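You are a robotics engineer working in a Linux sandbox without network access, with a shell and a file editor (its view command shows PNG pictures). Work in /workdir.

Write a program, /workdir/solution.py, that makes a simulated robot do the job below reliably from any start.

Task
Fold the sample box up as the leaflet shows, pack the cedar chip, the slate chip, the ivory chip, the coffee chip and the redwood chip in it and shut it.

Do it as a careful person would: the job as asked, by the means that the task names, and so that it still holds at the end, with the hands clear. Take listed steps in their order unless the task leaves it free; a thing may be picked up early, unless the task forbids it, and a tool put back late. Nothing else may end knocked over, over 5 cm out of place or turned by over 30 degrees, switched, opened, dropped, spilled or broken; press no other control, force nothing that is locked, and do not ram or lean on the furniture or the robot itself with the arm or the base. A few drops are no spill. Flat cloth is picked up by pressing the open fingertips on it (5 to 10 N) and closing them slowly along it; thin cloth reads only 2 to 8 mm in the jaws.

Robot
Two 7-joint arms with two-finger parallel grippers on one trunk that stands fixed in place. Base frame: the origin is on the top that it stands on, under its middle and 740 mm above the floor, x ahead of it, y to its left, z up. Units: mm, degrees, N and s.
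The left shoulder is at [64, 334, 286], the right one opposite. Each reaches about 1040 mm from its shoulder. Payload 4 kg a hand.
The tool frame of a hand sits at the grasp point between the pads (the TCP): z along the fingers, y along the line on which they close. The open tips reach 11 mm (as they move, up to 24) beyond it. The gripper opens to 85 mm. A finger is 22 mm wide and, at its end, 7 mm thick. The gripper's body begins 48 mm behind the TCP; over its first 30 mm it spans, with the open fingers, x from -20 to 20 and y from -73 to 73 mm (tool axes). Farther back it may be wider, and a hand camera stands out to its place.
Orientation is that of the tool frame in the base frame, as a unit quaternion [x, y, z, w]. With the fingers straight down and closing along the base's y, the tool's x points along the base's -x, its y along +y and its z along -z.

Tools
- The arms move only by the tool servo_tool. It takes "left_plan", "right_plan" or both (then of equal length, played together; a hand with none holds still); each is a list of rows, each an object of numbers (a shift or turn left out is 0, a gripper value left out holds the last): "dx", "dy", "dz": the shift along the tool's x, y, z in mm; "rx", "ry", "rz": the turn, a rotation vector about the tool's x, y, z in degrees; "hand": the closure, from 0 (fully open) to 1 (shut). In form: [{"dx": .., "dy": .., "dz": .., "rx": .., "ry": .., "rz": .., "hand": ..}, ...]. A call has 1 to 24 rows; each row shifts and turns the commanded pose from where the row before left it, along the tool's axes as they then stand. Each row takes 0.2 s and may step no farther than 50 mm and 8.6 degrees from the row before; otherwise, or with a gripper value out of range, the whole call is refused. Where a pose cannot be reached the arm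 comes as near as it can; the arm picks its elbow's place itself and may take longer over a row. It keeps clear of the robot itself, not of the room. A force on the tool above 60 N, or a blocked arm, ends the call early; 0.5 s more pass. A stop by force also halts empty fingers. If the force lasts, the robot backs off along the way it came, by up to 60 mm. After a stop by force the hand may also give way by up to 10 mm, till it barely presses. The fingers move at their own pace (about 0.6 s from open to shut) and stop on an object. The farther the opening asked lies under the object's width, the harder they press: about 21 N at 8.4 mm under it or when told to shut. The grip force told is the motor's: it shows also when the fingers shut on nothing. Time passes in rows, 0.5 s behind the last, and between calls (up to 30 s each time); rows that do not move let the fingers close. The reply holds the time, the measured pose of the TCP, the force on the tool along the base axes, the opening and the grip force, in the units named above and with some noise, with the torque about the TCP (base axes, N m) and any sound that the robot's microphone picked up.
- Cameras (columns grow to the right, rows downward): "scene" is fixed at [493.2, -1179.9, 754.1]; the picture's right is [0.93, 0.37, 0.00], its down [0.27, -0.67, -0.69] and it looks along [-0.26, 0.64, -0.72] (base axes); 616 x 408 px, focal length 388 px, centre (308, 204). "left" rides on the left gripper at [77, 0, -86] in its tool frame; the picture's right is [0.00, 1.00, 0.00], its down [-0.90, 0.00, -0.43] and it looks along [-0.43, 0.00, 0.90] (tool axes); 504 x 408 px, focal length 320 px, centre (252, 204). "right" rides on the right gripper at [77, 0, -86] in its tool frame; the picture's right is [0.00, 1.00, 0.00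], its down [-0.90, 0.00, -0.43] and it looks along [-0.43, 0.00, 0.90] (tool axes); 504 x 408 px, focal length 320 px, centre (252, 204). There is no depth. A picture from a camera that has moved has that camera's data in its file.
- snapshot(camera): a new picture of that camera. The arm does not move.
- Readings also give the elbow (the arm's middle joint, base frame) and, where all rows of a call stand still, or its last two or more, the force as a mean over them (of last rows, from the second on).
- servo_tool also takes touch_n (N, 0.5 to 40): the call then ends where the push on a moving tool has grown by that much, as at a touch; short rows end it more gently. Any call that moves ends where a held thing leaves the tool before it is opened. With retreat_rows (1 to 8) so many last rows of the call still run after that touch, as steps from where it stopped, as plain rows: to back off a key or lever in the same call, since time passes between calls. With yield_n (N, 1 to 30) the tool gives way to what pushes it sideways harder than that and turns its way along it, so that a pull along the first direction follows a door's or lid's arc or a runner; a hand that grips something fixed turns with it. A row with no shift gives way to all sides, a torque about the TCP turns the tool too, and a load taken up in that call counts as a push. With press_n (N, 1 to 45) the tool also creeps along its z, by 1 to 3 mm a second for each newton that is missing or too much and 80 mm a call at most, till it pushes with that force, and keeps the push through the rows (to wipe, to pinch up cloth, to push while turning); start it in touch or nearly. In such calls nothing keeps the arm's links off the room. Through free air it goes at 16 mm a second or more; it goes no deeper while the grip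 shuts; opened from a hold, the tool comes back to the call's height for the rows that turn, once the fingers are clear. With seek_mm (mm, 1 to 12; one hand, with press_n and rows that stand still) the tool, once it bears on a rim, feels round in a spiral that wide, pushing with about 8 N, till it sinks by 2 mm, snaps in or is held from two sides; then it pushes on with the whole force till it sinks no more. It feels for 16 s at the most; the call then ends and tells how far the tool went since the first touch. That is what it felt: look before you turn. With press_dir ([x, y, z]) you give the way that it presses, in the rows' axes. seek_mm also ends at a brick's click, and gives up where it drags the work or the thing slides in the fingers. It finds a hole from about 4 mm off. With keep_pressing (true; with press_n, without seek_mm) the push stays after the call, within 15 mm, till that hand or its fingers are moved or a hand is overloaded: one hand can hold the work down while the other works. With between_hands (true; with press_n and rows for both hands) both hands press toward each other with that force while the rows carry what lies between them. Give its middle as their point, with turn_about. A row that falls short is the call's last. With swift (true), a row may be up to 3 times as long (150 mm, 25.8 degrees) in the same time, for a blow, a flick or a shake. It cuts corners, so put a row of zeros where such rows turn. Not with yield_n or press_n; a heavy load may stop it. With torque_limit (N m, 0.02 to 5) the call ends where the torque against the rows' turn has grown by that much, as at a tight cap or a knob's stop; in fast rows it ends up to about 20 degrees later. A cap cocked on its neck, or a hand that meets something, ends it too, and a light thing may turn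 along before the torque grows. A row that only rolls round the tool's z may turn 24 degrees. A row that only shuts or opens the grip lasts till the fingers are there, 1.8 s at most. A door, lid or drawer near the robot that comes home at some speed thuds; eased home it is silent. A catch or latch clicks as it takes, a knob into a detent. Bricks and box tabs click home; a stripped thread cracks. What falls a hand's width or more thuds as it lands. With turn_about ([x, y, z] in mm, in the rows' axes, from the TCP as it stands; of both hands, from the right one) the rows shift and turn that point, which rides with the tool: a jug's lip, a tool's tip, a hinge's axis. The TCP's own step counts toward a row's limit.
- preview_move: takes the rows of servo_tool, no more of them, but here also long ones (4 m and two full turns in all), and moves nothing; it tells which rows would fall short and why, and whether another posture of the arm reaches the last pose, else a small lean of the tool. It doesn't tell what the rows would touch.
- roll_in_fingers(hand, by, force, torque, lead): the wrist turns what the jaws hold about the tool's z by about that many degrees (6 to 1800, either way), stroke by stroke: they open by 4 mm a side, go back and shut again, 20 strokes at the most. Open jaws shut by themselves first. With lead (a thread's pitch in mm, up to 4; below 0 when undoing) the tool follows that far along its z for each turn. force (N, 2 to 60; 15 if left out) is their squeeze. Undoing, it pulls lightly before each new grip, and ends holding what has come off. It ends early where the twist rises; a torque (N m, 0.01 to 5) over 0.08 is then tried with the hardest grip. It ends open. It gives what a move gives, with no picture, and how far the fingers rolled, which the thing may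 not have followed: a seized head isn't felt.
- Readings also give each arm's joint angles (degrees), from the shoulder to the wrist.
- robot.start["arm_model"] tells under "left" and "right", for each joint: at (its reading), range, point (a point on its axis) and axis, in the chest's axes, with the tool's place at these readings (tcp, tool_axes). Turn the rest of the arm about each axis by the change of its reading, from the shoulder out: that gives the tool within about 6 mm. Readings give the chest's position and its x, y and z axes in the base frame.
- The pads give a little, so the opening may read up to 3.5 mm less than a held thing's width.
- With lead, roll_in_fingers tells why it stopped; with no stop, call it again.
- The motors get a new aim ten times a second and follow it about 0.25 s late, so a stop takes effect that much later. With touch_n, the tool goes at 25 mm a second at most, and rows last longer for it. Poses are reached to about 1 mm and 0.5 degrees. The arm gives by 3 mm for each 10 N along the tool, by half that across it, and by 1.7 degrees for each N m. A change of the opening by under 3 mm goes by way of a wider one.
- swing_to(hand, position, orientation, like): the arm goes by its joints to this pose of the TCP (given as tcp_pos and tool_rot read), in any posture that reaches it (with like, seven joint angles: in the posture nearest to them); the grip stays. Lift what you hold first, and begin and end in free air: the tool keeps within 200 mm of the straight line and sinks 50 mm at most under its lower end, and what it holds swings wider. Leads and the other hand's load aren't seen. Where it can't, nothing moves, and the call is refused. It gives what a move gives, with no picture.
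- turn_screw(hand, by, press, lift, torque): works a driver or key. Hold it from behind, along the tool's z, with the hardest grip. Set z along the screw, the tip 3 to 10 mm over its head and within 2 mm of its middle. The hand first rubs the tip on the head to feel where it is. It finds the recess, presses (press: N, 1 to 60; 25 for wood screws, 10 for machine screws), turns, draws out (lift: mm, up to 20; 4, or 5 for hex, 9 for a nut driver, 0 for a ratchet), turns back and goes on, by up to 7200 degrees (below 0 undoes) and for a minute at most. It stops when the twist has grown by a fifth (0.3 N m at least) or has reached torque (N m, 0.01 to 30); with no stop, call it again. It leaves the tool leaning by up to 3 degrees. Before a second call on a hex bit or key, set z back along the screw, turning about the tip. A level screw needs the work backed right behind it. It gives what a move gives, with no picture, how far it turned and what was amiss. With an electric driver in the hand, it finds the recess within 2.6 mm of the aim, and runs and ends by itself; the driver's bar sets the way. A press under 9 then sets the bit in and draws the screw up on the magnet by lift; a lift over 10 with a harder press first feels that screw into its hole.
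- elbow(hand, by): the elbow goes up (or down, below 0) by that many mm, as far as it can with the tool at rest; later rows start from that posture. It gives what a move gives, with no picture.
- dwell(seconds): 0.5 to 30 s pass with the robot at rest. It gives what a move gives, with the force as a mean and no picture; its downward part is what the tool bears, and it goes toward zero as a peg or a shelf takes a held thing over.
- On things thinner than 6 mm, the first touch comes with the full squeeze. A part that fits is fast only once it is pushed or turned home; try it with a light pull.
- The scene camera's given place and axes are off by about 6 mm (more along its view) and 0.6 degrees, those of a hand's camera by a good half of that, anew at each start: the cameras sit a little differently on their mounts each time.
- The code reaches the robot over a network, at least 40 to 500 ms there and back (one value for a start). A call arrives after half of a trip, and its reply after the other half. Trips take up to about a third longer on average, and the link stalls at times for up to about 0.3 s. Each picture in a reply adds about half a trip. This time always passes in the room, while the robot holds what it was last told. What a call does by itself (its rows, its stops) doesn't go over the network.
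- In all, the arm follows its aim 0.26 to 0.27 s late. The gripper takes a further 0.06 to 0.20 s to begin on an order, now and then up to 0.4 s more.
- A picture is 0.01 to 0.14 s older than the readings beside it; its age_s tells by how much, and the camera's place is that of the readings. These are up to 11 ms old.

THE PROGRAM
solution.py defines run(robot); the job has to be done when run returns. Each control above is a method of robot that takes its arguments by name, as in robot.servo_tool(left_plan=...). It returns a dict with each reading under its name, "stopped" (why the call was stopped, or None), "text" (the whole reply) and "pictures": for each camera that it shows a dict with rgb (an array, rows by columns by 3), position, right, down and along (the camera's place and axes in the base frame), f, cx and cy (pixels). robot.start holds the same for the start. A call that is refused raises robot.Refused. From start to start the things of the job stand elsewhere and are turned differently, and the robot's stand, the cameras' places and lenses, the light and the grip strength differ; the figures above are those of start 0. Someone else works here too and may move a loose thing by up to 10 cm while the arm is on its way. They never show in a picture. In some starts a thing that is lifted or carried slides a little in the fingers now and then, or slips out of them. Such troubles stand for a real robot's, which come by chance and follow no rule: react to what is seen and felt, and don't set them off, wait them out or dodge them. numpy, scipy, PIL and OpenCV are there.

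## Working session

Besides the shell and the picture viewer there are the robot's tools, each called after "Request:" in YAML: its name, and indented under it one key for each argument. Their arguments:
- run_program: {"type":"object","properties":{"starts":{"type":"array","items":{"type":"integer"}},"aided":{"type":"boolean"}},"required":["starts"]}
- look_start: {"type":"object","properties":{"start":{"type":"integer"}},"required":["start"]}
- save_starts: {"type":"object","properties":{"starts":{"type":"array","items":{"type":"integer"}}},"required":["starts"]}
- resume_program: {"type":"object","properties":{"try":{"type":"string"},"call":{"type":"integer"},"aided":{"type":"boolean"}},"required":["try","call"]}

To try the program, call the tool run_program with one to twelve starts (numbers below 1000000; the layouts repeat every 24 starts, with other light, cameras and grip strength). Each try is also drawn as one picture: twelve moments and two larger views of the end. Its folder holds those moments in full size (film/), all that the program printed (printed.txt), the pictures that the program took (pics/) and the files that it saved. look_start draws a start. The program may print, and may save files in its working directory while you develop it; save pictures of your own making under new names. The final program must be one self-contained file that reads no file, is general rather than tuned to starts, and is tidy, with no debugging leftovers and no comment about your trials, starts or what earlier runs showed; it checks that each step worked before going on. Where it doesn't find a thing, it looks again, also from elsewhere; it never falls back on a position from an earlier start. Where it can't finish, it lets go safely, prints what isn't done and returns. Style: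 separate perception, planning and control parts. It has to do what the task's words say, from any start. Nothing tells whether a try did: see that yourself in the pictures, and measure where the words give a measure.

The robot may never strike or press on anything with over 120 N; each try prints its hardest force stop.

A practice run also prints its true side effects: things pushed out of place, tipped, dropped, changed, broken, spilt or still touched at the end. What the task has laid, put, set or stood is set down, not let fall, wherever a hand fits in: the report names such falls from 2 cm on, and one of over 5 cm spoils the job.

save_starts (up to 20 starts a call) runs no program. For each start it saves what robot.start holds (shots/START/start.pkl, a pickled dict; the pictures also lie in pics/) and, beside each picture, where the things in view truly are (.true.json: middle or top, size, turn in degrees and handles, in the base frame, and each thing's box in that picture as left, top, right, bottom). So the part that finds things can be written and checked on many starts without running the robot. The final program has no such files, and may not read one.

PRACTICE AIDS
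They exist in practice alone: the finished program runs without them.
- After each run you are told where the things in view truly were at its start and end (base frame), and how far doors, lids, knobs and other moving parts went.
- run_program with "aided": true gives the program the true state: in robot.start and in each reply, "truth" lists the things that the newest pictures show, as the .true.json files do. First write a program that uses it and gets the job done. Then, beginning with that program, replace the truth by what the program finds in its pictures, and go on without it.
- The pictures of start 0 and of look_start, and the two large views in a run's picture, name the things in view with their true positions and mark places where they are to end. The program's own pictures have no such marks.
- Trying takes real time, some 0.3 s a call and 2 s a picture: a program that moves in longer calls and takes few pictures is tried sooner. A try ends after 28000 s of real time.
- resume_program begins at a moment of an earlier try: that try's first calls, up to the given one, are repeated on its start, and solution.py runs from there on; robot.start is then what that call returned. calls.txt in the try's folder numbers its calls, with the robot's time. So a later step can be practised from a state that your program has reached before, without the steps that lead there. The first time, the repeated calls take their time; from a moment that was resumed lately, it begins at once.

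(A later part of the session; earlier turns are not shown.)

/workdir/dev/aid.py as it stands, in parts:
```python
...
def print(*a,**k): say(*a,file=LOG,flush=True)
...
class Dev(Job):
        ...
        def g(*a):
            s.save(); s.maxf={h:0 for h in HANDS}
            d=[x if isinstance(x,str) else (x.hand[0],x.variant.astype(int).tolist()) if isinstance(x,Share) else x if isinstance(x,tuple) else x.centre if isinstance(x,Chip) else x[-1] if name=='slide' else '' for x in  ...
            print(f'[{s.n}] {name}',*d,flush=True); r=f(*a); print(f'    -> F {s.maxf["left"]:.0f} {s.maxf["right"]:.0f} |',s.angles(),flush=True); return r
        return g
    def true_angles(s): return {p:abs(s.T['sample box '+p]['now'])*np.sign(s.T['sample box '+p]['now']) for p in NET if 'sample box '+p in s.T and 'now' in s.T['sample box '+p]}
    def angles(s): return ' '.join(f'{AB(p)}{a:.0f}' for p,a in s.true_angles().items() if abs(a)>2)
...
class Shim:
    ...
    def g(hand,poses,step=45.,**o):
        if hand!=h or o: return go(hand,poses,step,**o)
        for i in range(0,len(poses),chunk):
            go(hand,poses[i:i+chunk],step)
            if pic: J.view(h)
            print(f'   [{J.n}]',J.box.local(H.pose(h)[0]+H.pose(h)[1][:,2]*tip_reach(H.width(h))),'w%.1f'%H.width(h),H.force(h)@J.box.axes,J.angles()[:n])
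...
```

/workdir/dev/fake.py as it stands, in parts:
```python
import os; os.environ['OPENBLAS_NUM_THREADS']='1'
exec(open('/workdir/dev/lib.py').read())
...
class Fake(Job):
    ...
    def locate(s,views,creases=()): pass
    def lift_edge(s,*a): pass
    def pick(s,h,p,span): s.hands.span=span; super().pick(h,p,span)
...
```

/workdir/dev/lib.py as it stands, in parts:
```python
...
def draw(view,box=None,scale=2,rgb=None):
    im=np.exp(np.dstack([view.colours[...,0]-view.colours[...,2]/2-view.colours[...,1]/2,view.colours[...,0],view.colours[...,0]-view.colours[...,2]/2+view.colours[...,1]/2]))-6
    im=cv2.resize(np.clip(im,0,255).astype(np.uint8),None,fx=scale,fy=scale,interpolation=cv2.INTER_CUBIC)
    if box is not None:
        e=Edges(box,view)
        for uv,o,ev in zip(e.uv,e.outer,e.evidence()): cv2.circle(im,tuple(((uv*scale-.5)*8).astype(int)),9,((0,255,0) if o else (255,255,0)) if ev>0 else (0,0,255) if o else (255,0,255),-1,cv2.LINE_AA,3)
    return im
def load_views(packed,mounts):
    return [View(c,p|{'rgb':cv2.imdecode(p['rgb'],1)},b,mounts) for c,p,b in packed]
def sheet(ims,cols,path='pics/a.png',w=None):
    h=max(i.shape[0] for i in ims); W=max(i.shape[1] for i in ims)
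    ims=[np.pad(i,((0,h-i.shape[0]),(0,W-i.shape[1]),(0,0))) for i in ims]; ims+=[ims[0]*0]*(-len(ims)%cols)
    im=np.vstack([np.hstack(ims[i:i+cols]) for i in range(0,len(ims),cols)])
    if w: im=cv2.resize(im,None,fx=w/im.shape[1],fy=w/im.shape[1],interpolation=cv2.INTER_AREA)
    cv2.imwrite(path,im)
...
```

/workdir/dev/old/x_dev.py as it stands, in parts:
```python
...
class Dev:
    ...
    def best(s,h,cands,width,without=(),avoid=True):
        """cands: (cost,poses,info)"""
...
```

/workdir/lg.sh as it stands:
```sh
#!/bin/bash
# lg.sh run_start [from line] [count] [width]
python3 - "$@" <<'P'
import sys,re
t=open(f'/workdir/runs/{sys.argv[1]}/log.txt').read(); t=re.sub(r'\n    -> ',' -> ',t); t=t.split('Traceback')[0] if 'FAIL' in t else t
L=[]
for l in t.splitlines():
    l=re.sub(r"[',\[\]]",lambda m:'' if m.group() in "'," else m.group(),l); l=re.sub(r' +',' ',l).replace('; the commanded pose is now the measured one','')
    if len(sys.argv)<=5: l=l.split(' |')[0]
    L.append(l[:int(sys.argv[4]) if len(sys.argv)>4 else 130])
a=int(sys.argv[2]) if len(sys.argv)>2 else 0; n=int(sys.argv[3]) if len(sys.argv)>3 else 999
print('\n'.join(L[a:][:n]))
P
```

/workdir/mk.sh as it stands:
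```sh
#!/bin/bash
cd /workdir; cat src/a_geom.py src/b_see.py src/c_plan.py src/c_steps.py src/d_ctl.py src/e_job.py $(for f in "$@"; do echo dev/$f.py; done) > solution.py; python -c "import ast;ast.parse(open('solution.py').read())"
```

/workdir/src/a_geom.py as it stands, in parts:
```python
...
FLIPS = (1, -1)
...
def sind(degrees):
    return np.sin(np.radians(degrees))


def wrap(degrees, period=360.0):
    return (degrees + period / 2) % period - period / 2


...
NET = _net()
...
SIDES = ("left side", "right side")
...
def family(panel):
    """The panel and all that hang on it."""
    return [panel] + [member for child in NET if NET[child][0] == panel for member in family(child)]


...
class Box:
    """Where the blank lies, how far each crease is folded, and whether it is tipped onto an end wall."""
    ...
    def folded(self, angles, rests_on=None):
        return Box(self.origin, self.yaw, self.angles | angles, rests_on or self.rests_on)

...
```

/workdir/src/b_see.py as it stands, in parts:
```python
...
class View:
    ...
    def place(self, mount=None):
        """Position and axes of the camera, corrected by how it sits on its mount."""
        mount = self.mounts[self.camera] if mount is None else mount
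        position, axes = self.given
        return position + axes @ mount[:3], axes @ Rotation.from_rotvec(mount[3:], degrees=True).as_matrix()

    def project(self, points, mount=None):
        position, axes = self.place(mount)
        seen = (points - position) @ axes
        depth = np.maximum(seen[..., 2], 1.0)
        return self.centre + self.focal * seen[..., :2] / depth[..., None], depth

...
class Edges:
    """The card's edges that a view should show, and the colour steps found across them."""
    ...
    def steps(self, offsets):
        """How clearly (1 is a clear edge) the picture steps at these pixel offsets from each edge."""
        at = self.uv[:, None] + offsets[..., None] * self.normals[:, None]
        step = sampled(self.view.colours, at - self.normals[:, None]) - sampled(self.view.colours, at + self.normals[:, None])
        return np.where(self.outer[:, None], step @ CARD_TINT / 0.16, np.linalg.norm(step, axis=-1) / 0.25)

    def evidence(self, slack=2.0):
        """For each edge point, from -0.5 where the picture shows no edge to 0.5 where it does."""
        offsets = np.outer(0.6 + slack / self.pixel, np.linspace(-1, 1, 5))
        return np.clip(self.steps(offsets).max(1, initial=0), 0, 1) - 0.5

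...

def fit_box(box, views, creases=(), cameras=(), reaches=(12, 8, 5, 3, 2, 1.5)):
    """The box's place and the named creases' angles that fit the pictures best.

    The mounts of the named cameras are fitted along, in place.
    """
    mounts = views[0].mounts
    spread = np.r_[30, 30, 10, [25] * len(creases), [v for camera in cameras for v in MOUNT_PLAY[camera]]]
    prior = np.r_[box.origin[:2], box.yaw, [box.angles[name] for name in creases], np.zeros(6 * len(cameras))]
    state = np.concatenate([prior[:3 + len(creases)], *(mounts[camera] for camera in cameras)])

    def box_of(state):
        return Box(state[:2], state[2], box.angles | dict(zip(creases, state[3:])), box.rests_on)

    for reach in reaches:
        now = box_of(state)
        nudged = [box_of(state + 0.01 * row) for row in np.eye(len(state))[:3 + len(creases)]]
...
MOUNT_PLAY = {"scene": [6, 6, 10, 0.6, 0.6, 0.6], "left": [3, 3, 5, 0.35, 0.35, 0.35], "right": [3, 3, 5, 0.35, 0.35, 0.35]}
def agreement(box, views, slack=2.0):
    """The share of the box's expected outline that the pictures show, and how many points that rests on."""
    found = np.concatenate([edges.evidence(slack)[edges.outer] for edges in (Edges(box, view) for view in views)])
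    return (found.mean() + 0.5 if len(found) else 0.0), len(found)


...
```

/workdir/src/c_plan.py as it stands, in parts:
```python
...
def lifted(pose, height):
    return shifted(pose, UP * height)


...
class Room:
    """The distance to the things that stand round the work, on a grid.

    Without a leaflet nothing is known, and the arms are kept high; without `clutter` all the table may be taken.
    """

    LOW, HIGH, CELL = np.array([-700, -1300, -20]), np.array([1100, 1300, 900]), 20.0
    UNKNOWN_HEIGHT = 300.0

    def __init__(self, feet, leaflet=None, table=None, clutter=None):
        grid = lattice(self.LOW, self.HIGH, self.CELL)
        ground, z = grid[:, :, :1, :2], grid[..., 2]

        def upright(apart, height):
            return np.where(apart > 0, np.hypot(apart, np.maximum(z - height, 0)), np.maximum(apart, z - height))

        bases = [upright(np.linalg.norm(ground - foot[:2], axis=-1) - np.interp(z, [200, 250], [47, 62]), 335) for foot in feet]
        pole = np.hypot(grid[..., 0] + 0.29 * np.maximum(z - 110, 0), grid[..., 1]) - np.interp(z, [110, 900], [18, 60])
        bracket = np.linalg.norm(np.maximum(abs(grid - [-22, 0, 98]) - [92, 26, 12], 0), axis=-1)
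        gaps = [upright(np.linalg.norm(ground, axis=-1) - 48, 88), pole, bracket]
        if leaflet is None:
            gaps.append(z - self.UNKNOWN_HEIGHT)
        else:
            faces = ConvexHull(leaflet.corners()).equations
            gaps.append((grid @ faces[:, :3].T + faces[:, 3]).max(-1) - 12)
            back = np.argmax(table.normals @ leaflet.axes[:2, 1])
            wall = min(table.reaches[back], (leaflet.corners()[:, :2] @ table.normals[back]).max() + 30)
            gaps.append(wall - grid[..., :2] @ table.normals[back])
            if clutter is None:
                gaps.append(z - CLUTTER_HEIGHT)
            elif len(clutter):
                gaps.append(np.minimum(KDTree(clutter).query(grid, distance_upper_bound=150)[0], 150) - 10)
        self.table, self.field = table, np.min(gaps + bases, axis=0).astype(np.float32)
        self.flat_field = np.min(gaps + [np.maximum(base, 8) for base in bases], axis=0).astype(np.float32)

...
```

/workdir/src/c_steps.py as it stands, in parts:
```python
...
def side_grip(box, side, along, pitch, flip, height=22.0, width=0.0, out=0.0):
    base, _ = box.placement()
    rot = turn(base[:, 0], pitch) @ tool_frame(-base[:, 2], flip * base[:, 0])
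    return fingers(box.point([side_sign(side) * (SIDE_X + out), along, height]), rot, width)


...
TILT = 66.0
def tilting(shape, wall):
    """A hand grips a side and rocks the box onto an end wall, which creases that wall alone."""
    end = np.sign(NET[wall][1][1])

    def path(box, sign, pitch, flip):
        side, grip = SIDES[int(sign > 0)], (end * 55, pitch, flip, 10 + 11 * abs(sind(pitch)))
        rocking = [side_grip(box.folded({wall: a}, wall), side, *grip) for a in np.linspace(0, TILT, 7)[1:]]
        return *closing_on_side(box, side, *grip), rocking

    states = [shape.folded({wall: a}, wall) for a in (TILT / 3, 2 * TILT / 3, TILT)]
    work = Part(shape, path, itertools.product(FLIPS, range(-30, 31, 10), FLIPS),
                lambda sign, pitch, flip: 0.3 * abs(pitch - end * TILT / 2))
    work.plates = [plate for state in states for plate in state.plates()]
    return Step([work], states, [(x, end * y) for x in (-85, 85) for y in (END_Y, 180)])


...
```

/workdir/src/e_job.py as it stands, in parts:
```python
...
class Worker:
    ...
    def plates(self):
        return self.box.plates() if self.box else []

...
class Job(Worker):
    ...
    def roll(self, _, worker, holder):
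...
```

View /workdir/pics/a.png

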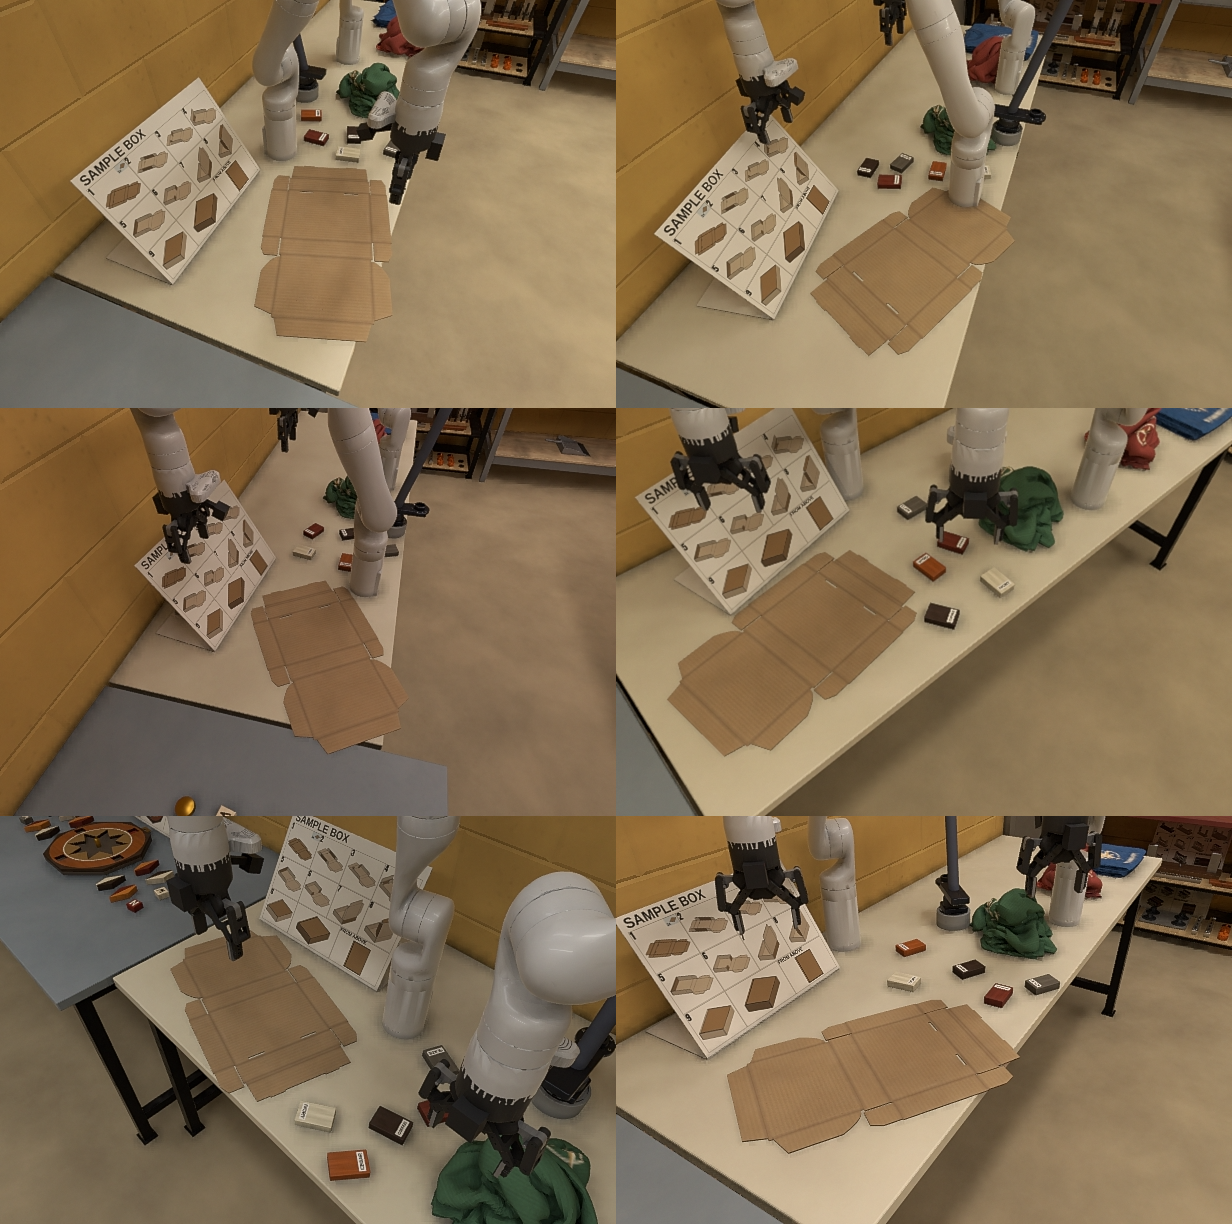

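```bash
cd /workdir && ./lg.sh 086_start4 0 60 170; cat dev/show.py; ls runs/086_start4/loc* | xargs -n1 basename | tr '\n' ' '
```

```text
Looking from elsewhere: the left hand cannot get out of the way
survey 13 [0. 0.8] 0.0 0.0 [ 624. 1027.3 52.2 374.9] [0 1 1 1 0]
[60] raise_side right side (l [0 5 1]) (r [-40 0 300 50 1])
 [75] box shifted [12. -1.2] 1 -> F 19 25
[86] slide (l [0 0 -1]) [148.4 638.9 -4.3] -> F 1 1
[110] raise_side left side (l [-20 10 -1]) (r [40 -20 100 50 1])
 [125] box shifted [18.2 1.8] 1
 [136] box shifted [-6.8 -4.3] -1 -> F 18 25
[136] slide (l [0 -12 -1]) [159.9 642.2 16. ] -> F 3 1
[168] turn_ear right front ear (l [45 10 135]) (r [-70 -40 100 58 -1]) -> F 1 19
[181] slide (l [0 -24 -1]) [119.9 526.7 76. ] -> F 6 1
[202] turn_ear left front ear (r [180 20 315]) (l [0 0 200 24 1]) -> F 19 2
[216] slide (l [0 24 -1]) [ 79.1 885.4 75.8]
 [225] box shifted [20.8 -5.7] 11 -> F 6 1
[225] slide (l [0 0 -1]) [ 59.9 919.8 67.1]
 [234] box shifted [-60.6 7.1] 31 -> F 8 1
[234] slide (l [0 0 -1]) [ 79.3 926.9 38.1]
 [243] box shifted [-97.1 42.5] 56 -> F 31 2
[243] slide (l [0 0 -1]) [ 62.2 889.4 73.8] -> F 1 1
[258] tilt front wall (l [-1 -10 -1]) -> F 4 1
[278] square left side (l [0 0 -1]) -> F 1 1
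[287] square right side (l [0 0 1]) -> F 1 1
[289] slide (l [0 0 -1]) [183.5 609.1 114. ] -> F 2 1
[308] roll inner wall (l [0 -20 1 0]) (r [0 68 0 50 1]) -> F 10 25
[328] clinch wall top (l [0 -10 1])
 [332] TEXT heard: click click -> F 16 1
[335] slide (l [0 24 -1]) [230.3 495.2 33.6] -> F 1 1
[358] turn_ear right back ear (l [0 10 135]) (r [-70 0 80 24 1]) -> F 1 19
[374] turn_ear left back ear (l [225 20 135]) (r [-70 0 80 24 1]) -> F 1 20
[397] tilt back wall (l [1 30 -1]) -> F 4 2
[419] crimp lid flap (l [-15 1]) -> F 1 1
[433] crimp left lid wing (l [-30 1]) -> F 1 1
[440] slide (l [0 24 -1]) [193.5 459.1 33.3] -> F 1 1
[459] crimp right lid wing (l [15 -1]) -> F 2 1
[476] flatten lid flap (l [0 10 1]) (r [0 165 80 50 -1]) -> F 4 20
[495] carry left [375.8 314. 9.5] (np.float64(-30.0) np.float64(0.0) np.float64(0.0)) 
 [512] STOP stopped in row 6 (left hand): the force on the tool changed by as much as was asked; the commanded pose now li [[-88.0 38.9 -3.9 135.6 -30.6 33.3 -10.1] [28.9
 [519] STOP stopped in row 6 (left hand): the force on the tool changed by as much as was asked; the commanded pose now li [[29.2 42.6 1.6 118.3 34.0 43.4 23.0] [28.9 18.
[519] FAIL File "solution.py" line 1981 in put
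 self.hands.go(hand [lifted(down -3)] 4 holding=True touch_n=3.0)
 ~~~~~~~~~~~~~^^^^^^^^^^^^^^^^^^^^^^^^^^^^^^^^^^^^^^^^^^^^^^^^^^^^^^^^
 File "solution.py" line 1710 in go
 return self.move({hand: poses} step **options)
 ~~~~~~~~~^^^^^^^^^^^^^^^^^^^^^^^^^^^^^^^^
 File "solution.py" line 1704 in move
 raise Trouble(f"the move of the { and .join(paths)} hand ended early: {stopped or out of reach}")
<run_path>.Trouble: the move of the left hand ended early: stopped in row 6 (left hand): the force on the tool changed by as much as was asked; the commanded pose now lie

exec(open('/workdir/dev/lib.py').read())
ims=[]
for a in sys.argv[1:]:
    r,ns=a.split(':')
    for n in ns.split(','):
        L=pickle.load(open(f'runs/{r}/loc{int(n):04d}.pkl','rb')); b=Box(*L['box'])
        for v in load_views(L['views'],L['mounts']): im=draw(v,b,1); cv2.putText(im,f'{n} {v.camera}',(5,20),0,.6,(0,255,255),2); ims.append(im[:,:504] if v.camera!='scene' else im[:,56:560])
sheet(ims,3 if len(ims)%2 or len(ims)==6 else 2 if len(ims)<5 else 4)
loc0060.pkl loc0064.pkl loc0075.pkl loc0086.pkl loc0092.pkl loc0101.pkl loc0110.pkl loc0114.pkl loc0125.pkl loc0136.pkl loc0146.pkl loc0151.pkl loc0168.pkl loc0172.pkl loc0181.pkl loc0190.pkl loc0195.pkl loc0202.pkl loc0206.pkl loc0216.pkl loc0220.pkl loc0225.pkl loc0229.pkl loc0234.pkl loc0238.pkl loc0243.pkl loc0248.pkl loc0253.pkl loc0258.pkl loc0275.pkl loc0278.pkl loc0287.pkl loc0295.pkl loc0300.pkl loc0308.pkl loc0312.pkl loc0324.pkl loc0328.pkl loc0335.pkl loc0341.pkl loc0346.pkl loc0358.pkl loc0362.pkl loc0369.pkl loc0374.pkl loc0378.pkl loc0387.pkl loc0397.pkl loc0413.pkl loc0419.pkl loc0429.pkl loc0433.pkl loc0440.pkl loc0446.pkl loc0451.pkl loc0459.pkl loc0468.pkl loc0476.pkl loc0480.pkl loc0487.pkl loc0495.pkl 
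```

```bash
cd /workdir && python - <<'P'
def sub(f,a,b):
    t=open(f).read(); assert t.count(a)==1,(f,a,t.count(a)); open(f,'w').write(t.replace(a,b))
sub('src/c_steps.py','''        side, grip = SIDES[int(sign > 0)], (end * 55, pitch, flip, 10 + 11 * abs(sind(pitch)))
        rocking = [side_grip(box.folded({wall: a}, wall), side, *grip) for a in np.linspace(0, TILT, 7)[1:]]
''','''        side, grip = SIDES[int(sign > 0)], (end * 66, pitch, flip, 10 + 11 * abs(sind(pitch)))
        rocking = [lifted(side_grip(box.folded({wall: a}, wall), side, *grip), -np.interp(a, [25, 45], [0, 3]))
                   for a in np.linspace(0, TILT, 7)[1:]]
''')
sub('src/c_steps.py','itertools.product(FLIPS, range(-30, 31, 10), FLIPS),\n                lambda sign, pitch, flip: 0.3 * abs(pitch - end * TILT / 2))','itertools.product(FLIPS, end * np.arange(0, 41, 10), FLIPS),\n                lambda sign, pitch, flip: 0.3 * abs(pitch - end * TILT / 2))')
sub('src/c_plan.py','''            gaps.append(wall - grid[..., :2] @ table.normals[back])
''','''            beyond = np.roll(ground @ table.normals.T - table.reaches, -back, -1)
            past_end = np.maximum(beyond[..., 1], beyond[..., 3])
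            gaps += [wall - grid[..., :2] @ table.normals[back], upright(90 - past_end, 120),
                     upright(np.maximum(-10 - past_end, -beyond[..., 2]), 10)]
''')
sub('src/c_plan.py','''    Without a leaflet nothing is known, and the arms are kept high; without `clutter` all the table may be taken.
''','''    Without a leaflet nothing is known, and the arms are kept high; without `clutter` all the table may be taken.
    A wall is assumed behind the leaflet, and other furniture with things on it past the table's ends.
''')
P
(timeout 1500 python dev/fake.py > /tmp/fake_all.txt 2>&1 &) ; ./lg.sh 086_start6 0 40 150 | sed -n 8,40p; ls -d runs/078* runs/086*
```

```text
 [138] box shifted [7.5 7.1] -0 -> F 26 20
[147] slide (r [0 -12 1]) [ 386.3 -443.8 -200.7] -> F 1 1
[168] turn_ear left front ear (r [0 0 0]) (l [70 0 100 24 1]) -> F 18 1
[192] turn_ear right front ear (l [180 10 45]) (r [0 0 0 12 1]) -> F 1 19
[205] slide (r [0 0 -1]) [ 346.7 -566. 179.4] -> F 1 1
[224] tilt front wall (r [-1 -10 -1])
 [240] box shifted [ 2.7 92. ] -2 -> F 1 5
Trying the front wall again: it stands at 9 degrees
[248] tilt front wall (r [-1 -10 1]) -> F 2 4
Trying the front wall again: it stands at 12 degrees
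[273] tilt front wall (r [-1 -10 1]) -> F 1 2
Trying the front wall again: it stands at 12 degrees
[298] tilt front wall (r [-1 -10 -1]) -> F 1 2
Trying the front wall again: it stands at 12 degrees
[324] tilt front wall (r [-1 -10 1]) -> F 1 4
Trying the front wall again: it stands at 12 degrees
[349] tilt front wall (r [-1 -10 1]) -> F 2 6
[370] FAIL most recent call last):
 File "solution.py" line 2060 in crease
 raise Trouble(f"it stands at {self.box.angles[panel]:.0f} degrees")
<run_path>.Trouble: it stands at 12 degrees

During handling of the above exception another exception occurred:

runs/078_start14
runs/078_start19
runs/078_start2
runs/078_start6
runs/086_start14
runs/086_start19
runs/086_start2
runs/086_start4
runs/086_start6
runs/086_start9
```

```bash
cd /workdir && cat > dev/see.py <<'P'
import os; os.environ['OPENBLAS_NUM_THREADS']='1'
exec(open('/workdir/dev/lib.py').read())
cv2.setNumThreads(1)
AB=lambda n:''.join(w[0] for w in n.split()) if n!='lid' else 'lid'
def load(f):
    L=pickle.load(open(f,'rb')); T=L['T']; t=T['sample box']
    A={p:T['sample box '+p]['now'] for p in NET if 'sample box '+p in T and 'now' in T['sample box '+p]}
    fresh={p for p in A if 'sample box '+p in L['fresh']}
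    return load_views(L['views'],L['mounts']),Box(*L['box']),list(L['creases']),Box(t['centre'],t['yaw'],A),fresh
def name(f): return f.split('/')[-2].replace('_start','_')+':'+str(int(f[-8:-4]))
P
cat > /tmp/t.py <<'P'
exec(open('/workdir/dev/see.py').read())
rows=[]
for f in sorted(glob.glob('runs/086_start[249]/loc*.pkl')):
    views,b,cr,t,fresh=load(f)
    if b.rests_on!='base': continue
    t0=time.time(); g=fit_box(b,views,cr); dt=time.time()-t0
    e=np.linalg.norm(g.origin-t.origin); y=wrap(g.yaw-t.yaw); sh,n=agreement(g,views); 
    ea={AB(c):(round(b.angles[c]),round(g.angles[c]),round(t.angles[c])) for c in cr if abs(g.angles[c]-t.angles[c])>4}
    rows.append((e,abs(y),sh,n,dt))
    if e>2.5 or abs(y)>1.2 or ea or sh<0.65: print(name(f),[v.camera[0] for v in views],'e%.1f y%.1f sh%.2f n%d'%(e,y,sh,n),'moved %.0f'%np.linalg.norm(b.origin-t.origin),ea)
print(len(rows),np.percentile(rows,[5,50,95],axis=0).round(2).tolist())
P
python /tmp/t.py
```

```text
086_2:162 ['r', 'l'] e2.8 y0.7 sh0.94 n94 moved 4 {}
086_2:249 ['s', 'r'] e4.1 y0.5 sh0.80 n259 moved 1 {}
086_2:321 ['r', 'l'] e2.5 y0.4 sh0.92 n84 moved 2 {}
086_2:421 ['r', 's'] e3.1 y0.3 sh0.94 n526 moved 3 {}
086_2:425 ['s', 'r'] e2.6 y0.3 sh0.91 n469 moved 1 {}
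086_2:433 ['r', 's'] e5.7 y0.4 sh0.92 n488 moved 3 {}
086_2:467 ['r', 's'] e2.8 y0.3 sh0.90 n514 moved 4 {}
086_2:476 ['s', 'r'] e1.0 y-2.1 sh0.86 n269 moved 3 {}
086_2:482 ['s', 'r'] e3.5 y-1.5 sh0.91 n275 moved 1 {}
086_2:493 ['r', 's'] e6.2 y-0.5 sh0.97 n491 moved 1 {'lf': (96, 87, 96)}
086_4:125 ['l', 'r'] e16.2 y-2.1 sh0.69 n137 moved 19 {}
086_4:225 ['s', 'l'] e40.2 y-8.2 sh0.32 n160 moved 22 {}
086_4:229 ['s', 'l'] e7.4 y-0.8 sh0.77 n157 moved 0 {}
086_4:234 ['s', 'l'] e57.3 y-21.4 sh0.18 n129 moved 62 {}
086_4:243 ['s', 'l'] e95.0 y-52.3 sh0.10 n106 moved 105 {}
086_4:419 ['s', 'l'] e4.4 y0.3 sh0.99 n129 moved 1 {}
086_4:429 ['l', 's'] e1.7 y0.2 sh0.98 n433 moved 2 {'lf': (55, 43, 65)}
086_4:440 ['l', 's'] e3.8 y0.4 sh0.98 n539 moved 4 {}
086_4:446 ['s', 'l'] e6.0 y0.2 sh0.92 n342 moved 1 {}
086_4:451 ['s', 'l'] e6.2 y0.3 sh0.93 n343 moved 2 {}
086_4:459 ['s', 'l'] e5.3 y-0.3 sh0.93 n466 moved 1 {}
086_4:468 ['l', 's'] e6.6 y0.2 sh0.95 n497 moved 6 {}
086_4:476 ['s', 'l'] e8.2 y0.1 sh0.94 n181 moved 1 {}
086_4:487 ['l', 's'] e2.1 y0.4 sh0.96 n437 moved 1 {'lf': (96, 92, 96)}
086_9:191 ['r', 'l'] e0.8 y-0.1 sh0.90 n89 moved 20 {'rs': (20, 4, 20)}
086_9:321 ['s', 'r'] e4.5 y0.7 sh0.83 n251 moved 1 {}
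086_9:355 ['s', 'r'] e2.8 y0.6 sh0.82 n270 moved 1 {}
086_9:365 ['s', 'r'] e4.1 y0.3 sh0.78 n219 moved 0 {}
086_9:374 ['s', 'r'] e2.7 y0.7 sh0.82 n270 moved 1 {}
086_9:513 ['r', 's'] e4.6 y0.0 sh0.91 n466 moved 3 {'lf': (55, 75, 64)}
086_9:526 ['s', 'r'] e2.6 y0.4 sh0.97 n294 moved 1 {}
086_9:562 ['r', 's'] e2.7 y-0.3 sh0.97 n489 moved 6 {}
086_9:576 ['s', 'r'] e3.7 y1.1 sh0.89 n231 moved 1 {}
086_9:587 ['r', 's'] e4.7 y0.3 sh0.91 n380 moved 0 {'lf': (96, 86, 95)}
180 [[0.25, 0.04, 0.78, 74.9, 0.06], [1.2, 0.31, 0.92, 260.5, 0.11], [5.99, 0.78, 1.0, 469.45, 0.15]]
```

```bash
cd /workdir && python - <<'P'
def sub(f,a,b):
    t=open(f).read(); assert t.count(a)==1,(f,a,t.count(a)); open(f,'w').write(t.replace(a,b))
sub('src/b_see.py','''def fit_box(box, views, creases=(), cameras=(), reaches=(12, 8, 5, 3, 2, 1.5)):
    """The box's place and the named creases' angles that fit the pictures best.

    The mounts of the named cameras are fitted along, in place.
    """
    mounts = views[0].mounts
    spread = np.r_[30, 30, 10, [25] * len(creases), [v for camera in cameras for v in MOUNT_PLAY[camera]]]
''','''def fit_box(box, views, doubts=None, cameras=(), reaches=(12, 8, 5, 3, 2, 1.5)):
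    """The place and the angles near those of the box that fit the pictures best.

    `doubts` tells for some creases by how much their angles may be off.
    The mounts of the named cameras are fitted along, in place.
    """
    mounts, creases = views[0].mounts, list(doubts or ())
    spread = np.r_[30, 30, 10, [doubts[name] for name in creases], [v for camera in cameras for v in MOUNT_PLAY[camera]]]
''')
P
cat > /tmp/t.py <<'P'
exec(open('/workdir/dev/see.py').read())
rows=[]
def support(box,views,slack=2.0): return sum(Edges(box,v).evidence(slack).sum() for v in views)
def scan(box,views,panel):
    at,out=NET[panel][1][:2],NET[panel][2][:2]
    reach=max(((NET[m][3]-at)@out).max() for m in family(panel))
    angles=np.arange(-45 if 'ear' in panel else 0,112,np.degrees(6/reach))
    sc=[support(box.folded({panel:a}),views,3.0) for a in angles]
    return box.folded({panel:angles[np.argmax(sc)]})
for f in sorted(glob.glob('runs/086_start[249]/loc*.pkl')):
    views,b,cr,t,fresh=load(f)
    if b.rests_on!='base': continue
    t0=time.time()
    doubts={p:float(sys.argv[1]) for p in NET if abs(b.angles[p])>0.01 or p=='lid' and b.angles['back wall']>5}|{c:10 for c in cr}
    g=fit_box(b,views,doubts)
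    for c in cr: g=scan(g,views,c)
    if cr: g=fit_box(g,views,doubts,reaches=(5,3,2,1.5))
    dt=time.time()-t0
    e=np.linalg.norm(g.origin-t.origin); y=wrap(g.yaw-t.yaw); sh,n=agreement(g,views); 
    ea={AB(c):(round(b.angles[c]),round(g.angles[c]),round(t.angles[c])) for c in doubts if abs(g.angles[c]-t.angles[c])>(4 if c in cr else 12) and c in fresh}
    rows.append((e,abs(y),sh,n,dt))
    if e>2.5 or abs(y)>1.2 or ea or sh<0.65: print(name(f),[v.camera[0] for v in views],'e%.1f y%.1f sh%.2f n%d'%(e,y,sh,n),'moved %.0f'%np.linalg.norm(b.origin-t.origin),[AB(c) for c in cr],ea)
print(len(rows),np.percentile(rows,[5,50,95],axis=0).round(2).tolist())
P
python /tmp/t.py 3; cat /tmp/fake_all.txt
```

```text
086_2:162 ['r', 'l'] e2.8 y0.5 sh0.95 n94 moved 4 [] {}
086_2:308 ['s', 'r'] e2.6 y0.5 sh1.00 n363 moved 2 [] {}
086_2:321 ['r', 'l'] e2.5 y0.6 sh0.99 n80 moved 2 [] {}
086_4:75 ['l', 'r'] e4.4 y-0.1 sh0.86 n105 moved 13 ['rs'] {'rs': (20, 36, 20)}
086_4:86 ['l', 's'] e1.2 y-0.4 sh0.91 n284 moved 6 ['rs', 'rfe', 'rbe'] {'rs': (86, 71, 90), 'rfe': (-18, -19, -25), 'rbe': (-18, -17, -25)}
086_4:125 ['l', 'r'] e14.3 y-1.4 sh0.68 n138 moved 19 ['ls'] {}
086_4:225 ['s', 'l'] e39.9 y-8.3 sh0.31 n161 moved 22 [] {}
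086_4:234 ['s', 'l'] e46.5 y-19.1 sh0.18 n138 moved 62 [] {}
086_4:243 ['s', 'l'] e90.4 y-53.4 sh0.08 n110 moved 105 [] {}
086_4:287 ['s', 'l'] e4.8 y0.2 sh0.88 n132 moved 0 [] {}
086_4:324 ['s', 'l'] e2.9 y-0.3 sh0.82 n266 moved 2 [] {}
086_4:369 ['l', 's'] e1.9 y-0.3 sh0.94 n379 moved 2 ['rbe'] {'rbe': (88, 3, 88)}
086_4:387 ['l', 's'] e1.5 y-0.4 sh0.96 n391 moved 2 ['lbe'] {'lbe': (88, 7, 83)}
086_4:429 ['l', 's'] e0.6 y0.2 sh0.97 n463 moved 2 ['lf'] {'lf': (55, 43, 65)}
086_9:314 ['r', 's'] e1.5 y-0.1 sh0.82 n313 moved 0 ['rfe'] {'rfe': (88, 3, 89)}
086_9:355 ['s', 'r'] e3.1 y0.4 sh0.80 n277 moved 1 [] {}
086_9:374 ['s', 'r'] e3.1 y0.4 sh0.80 n272 moved 1 [] {}
086_9:472 ['s', 'r'] e2.9 y0.2 sh0.86 n338 moved 2 [] {}
086_9:576 ['s', 'r'] e3.1 y0.3 sh0.97 n233 moved 1 [] {}
180 [[0.18, 0.02, 0.8, 74.85, 0.08], [1.22, 0.26, 0.94, 265.0, 0.14], [2.89, 0.58, 1.0, 482.2, 1.05]]
0 FAIL the inner wall is not folded: the inner wall does not come up to the front wall legs 4 aside 0 worst [(32, 'ls'), (33, 'rs'), (34, 'iw')] t 31 notes 5
1 FAIL the inner wall is not folded: the inner wall does not come up to the front wall legs 5 aside 4 worst [(29, 'lfe'), (29, 'rs'), (37, 'ls')] t 61 notes 5
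2 FAIL the inner wall is not folded: the inner wall does not come up to the front wall legs 5 aside 0 worst [(26, 'rfe'), (28, 'iw'), (38, 'ls')] t 34 notes 5
3 FAIL the inner wall is not folded: the inner wall does not come up to the front wall legs 3 aside 0 worst [(35, 'iw'), (42, 'rs'), (53, 'ls')] t 27 notes 5
5 FAIL the inner wall is not folded: the inner wall does not come up to the front wall legs 5 aside 0 worst [(26, 'rs'), (29, 'rfe'), (34, 'ls')] t 39 notes 5
```

```bash
cd /workdir && pkill -f dev/fake.py; sed -i 's/    def lift_edge(s,\*a): pass/    def lift_edge(s,*a): pass\n    def rock_shut(s,*a): return True/' dev/fake.py; cat > dev/show.py <<'P'
exec(open('/workdir/dev/see.py').read())
ims=[]
for a in sys.argv[1:]:
    r,ns=a.split(':')
    for n in ns.split(','):
        mode=n[-1] if n[-1].isalpha() else ''; n=n.rstrip('tns')
        views,b,cr,t,fresh=load(f'runs/{r.replace("_","_start") if "start" not in r else r}/loc{int(n):04d}.pkl')
        for v in views:
            if (v.camera=='scene')!=(mode=='s') and any((w.camera=='scene')==(mode=='s') for w in views): continue
            im=draw(v,{'t':t,'n':None}.get(mode,b),1); cv2.putText(im,f'{r}:{n} {v.camera}',(5,20),0,.6,(0,255,255),2); ims.append(im[:,:504] if v.camera!='scene' else im[:,56:560])
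sheet(ims,3 if len(ims)>4 or len(ims)==3 else 2)
P
python dev/show.py 086_4:369n,387n,429n,86n 086_9:314n 086_2:493n
```

```text
(no output)
```

View /workdir/pics/a.png

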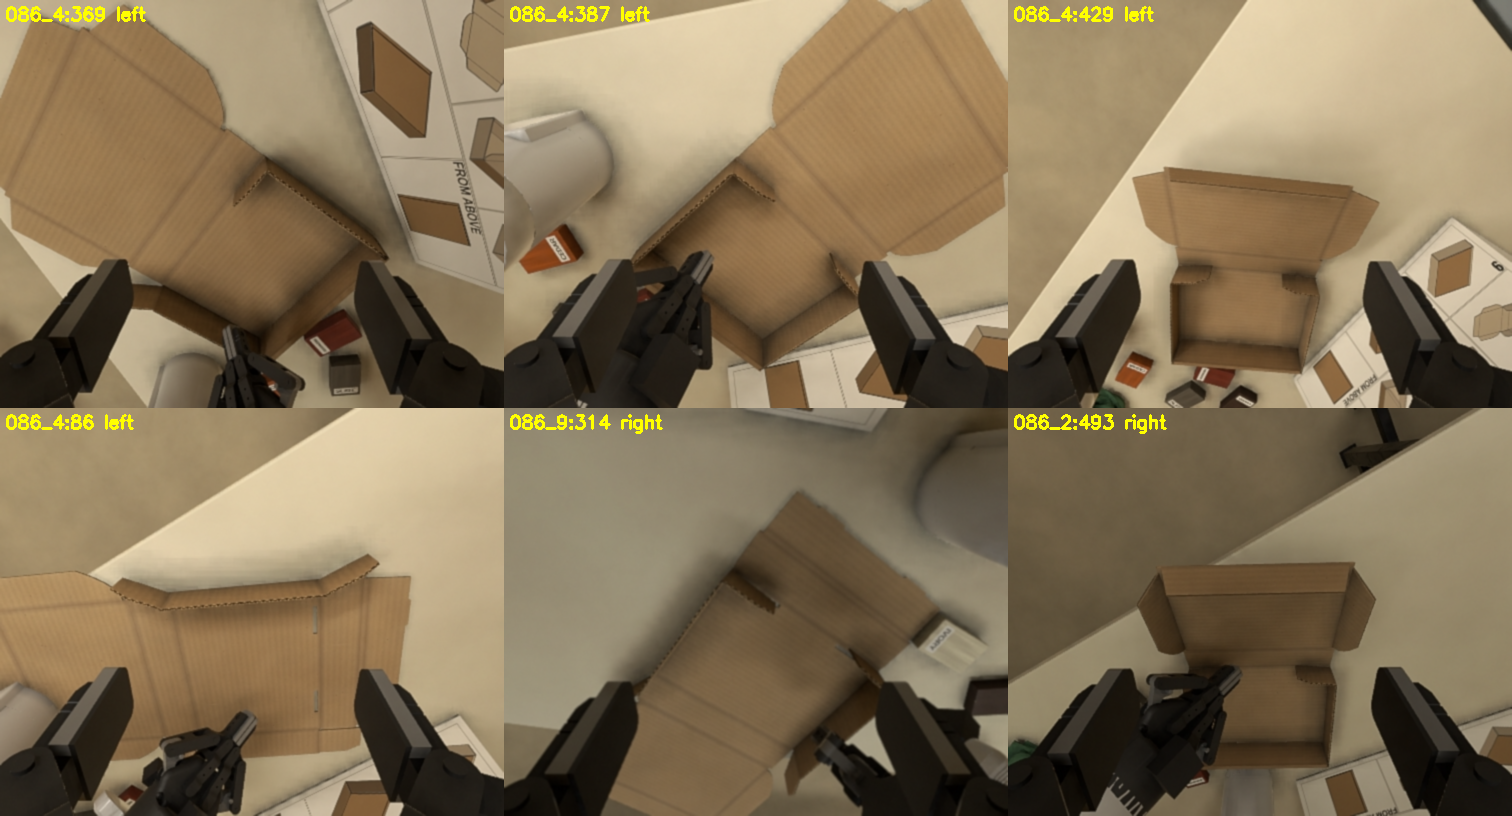

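```bash
cd /workdir && cat > /tmp/pre.py <<'P'
exec(open('/workdir/dev/see.py').read())
# precompute raw edge steps along scans
def one(f):
    views,b,cr,t,fresh=load(f); out=[]
    if b.rests_on!='base' or not cr or np.linalg.norm(b.origin-t.origin)>25: return out
    doubts={p:3. for p in NET if abs(b.angles[p])>0.01 or p=='lid' and b.angles['back wall']>5}|{c:10 for c in cr}
    g=fit_box(b,views,doubts)
    near=[p for p in NET if p in cr or (p in fresh and p!='base' and NET[p][0] in [NET[c][0] for c in cr] and p not in('front wall','back wall') and hash((p,f))%3==0)]
    for c in near:
        if c not in fresh: continue
        at,o=NET[c][1][:2],NET[c][2][:2]; reach=max(((NET[m][3]-at)@o).max() for m in family(c))
        angles=np.arange(-45 if 'ear' in c else 0,112,np.degrees(4/reach)); D=[]
        for a in angles:
            row=[]
            for v in views:
                e=Edges(g.folded({c:a}),v); s=e.steps(np.outer(0.6+2.0/e.pixel,np.linspace(-1,1,5))).max(1,initial=0)
                row.append(np.column_stack([s,e.outer,e.pixel,e.panels]).astype(np.float32))
            D.append(np.concatenate(row))
        out.append((name(f),c,c in cr,b.angles[c],t.angles[c],angles,D))
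    return out
from multiprocessing import Pool
R=sum(Pool(2).map(one,sorted(glob.glob('runs/086_start*/loc*.pkl'))),[]); pickle.dump(R,open('/tmp/scan.pkl','wb')); print(len(R))
P
time python /tmp/pre.py; cat > /tmp/t.py <<'P'
import pickle,numpy as np,itertools
R=pickle.load(open('/tmp/scan.pkl','rb'))
def ev(D,thr,neg,win,pw):
    s,o,px=D[:,0],D[:,1]>0,D[:,2]
    return (np.where(o,np.clip(s,0,1)-.5,win*(np.clip(s/thr,0,1)-neg))/(1+(px/pw)**2)).sum()
res=[]
for par in itertools.product((.4,.6,1.),(.3,.4,.5,.6),(.5,1,1.5),(1.5,3,100)):
    err=np.array([a[np.argmax([ev(d,*par) for d in D])]-t for n,c,named,p,t,a,D in R]); res.append(((abs(err)>12).sum(),(abs(err)>6).sum(),par))
for r in sorted(res)[:12]: print(r)
par=sorted(res)[0][2]
for n,c,named,p,t,a,D in R:
    sc=np.array([ev(d,*par) for d in D]); k=np.argmax(sc)
    if abs(a[k]-t)>7: print(n,c,named,round(p),round(t),round(a[k]),'%.1f'%(sc[k]-sc[abs(a-t)<6].max()))
P
python /tmp/t.py
```

```text
184
(np.int64(17), np.int64(31), (1.0, 0.6, 1, 3))
(np.int64(17), np.int64(32), (1.0, 0.5, 1, 3))
(np.int64(18), np.int64(32), (1.0, 0.6, 1, 100))
(np.int64(18), np.int64(33), (1.0, 0.5, 1, 100))
(np.int64(18), np.int64(36), (1.0, 0.6, 1, 1.5))
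(np.int64(18), np.int64(36), (1.0, 0.6, 1.5, 1.5))
(np.int64(20), np.int64(30), (1.0, 0.6, 1.5, 100))
(np.int64(20), np.int64(31), (1.0, 0.6, 1.5, 3))
(np.int64(20), np.int64(36), (1.0, 0.4, 0.5, 3))
(np.int64(20), np.int64(36), (1.0, 0.6, 0.5, 100))
(np.int64(20), np.int64(37), (1.0, 0.5, 1, 1.5))
(np.int64(20), np.int64(38), (0.6, 0.6, 0.5, 3))
086_14:169 left front ear True 88 87 -2 1.7
086_14:297 wall top True 0 54 101 65.3
086_14:297 inner wall True 0 40 110 25.6
086_14:321 wall top True 54 56 8 61.4
086_14:321 inner wall True 40 40 53 8.0
086_14:352 wall top True 56 46 59 22.8
086_14:352 inner wall True 40 34 19 17.8
086_14:391 wall top True 46 45 59 22.1
086_14:391 inner wall True 34 33 19 15.5
086_14:420 wall top True 45 47 59 19.1
086_14:420 inner wall True 33 35 24 0.7
086_19:191 right back ear False -33 -33 -24 0.4
086_19:278 wall top True 0 55 88 38.0
086_19:278 inner wall True 0 42 91 44.3
086_19:302 wall top True 55 56 29 16.6
086_19:342 wall top True 56 46 59 20.9
086_19:342 inner wall True 43 36 29 11.6
086_19:368 wall top True 46 47 59 17.0
086_19:368 inner wall True 36 37 29 5.1
086_2:151 left side False 89 88 100 0.3
086_2:467 lid flap False 58 58 66 5.2
086_2:467 right lid wing False 61 60 0 0.1
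086_4:387 left back ear True 88 83 6 0.3
086_4:440 left lid wing True 55 60 69 0.1
086_4:468 left lid wing False 60 60 46 5.1
086_6:243 inner wall True 0 1 10 0.1
086_9:314 right front ear True 88 89 2 0.7
real	0m40.177s
user	1m10.799s
sys	0m2.178s
```

```bash
cd /workdir && cat > /tmp/t2.py <<'P'
exec(open('/workdir/dev/see.py').read())
ims=[]
for r,n,c in (('086_start14',169,'left front ear'),('086_start4',387,'left back ear'),('086_start9',314,'right front ear')):
    views,b,cr,t,fresh=load(f'runs/{r}/loc{n:04d}.pkl'); g=fit_box(t,views)
    for a,v in ((None,views[0]),(t.angles[c],views[0]),(2,views[0]),(2,views[1])):
        im=draw(v,None if a is None else g.folded({c:a}),3); u=(v.project(g.plates([c])[0][0])[0]*3).astype(int); u=np.clip(u,200,[im.shape[1]-200,im.shape[0]-200])
        ims.append(im[u[1]-200:u[1]+200,u[0]-200:u[0]+200])
sheet(ims,4)
P
python /tmp/t2.py
```

```text
(no output)
```

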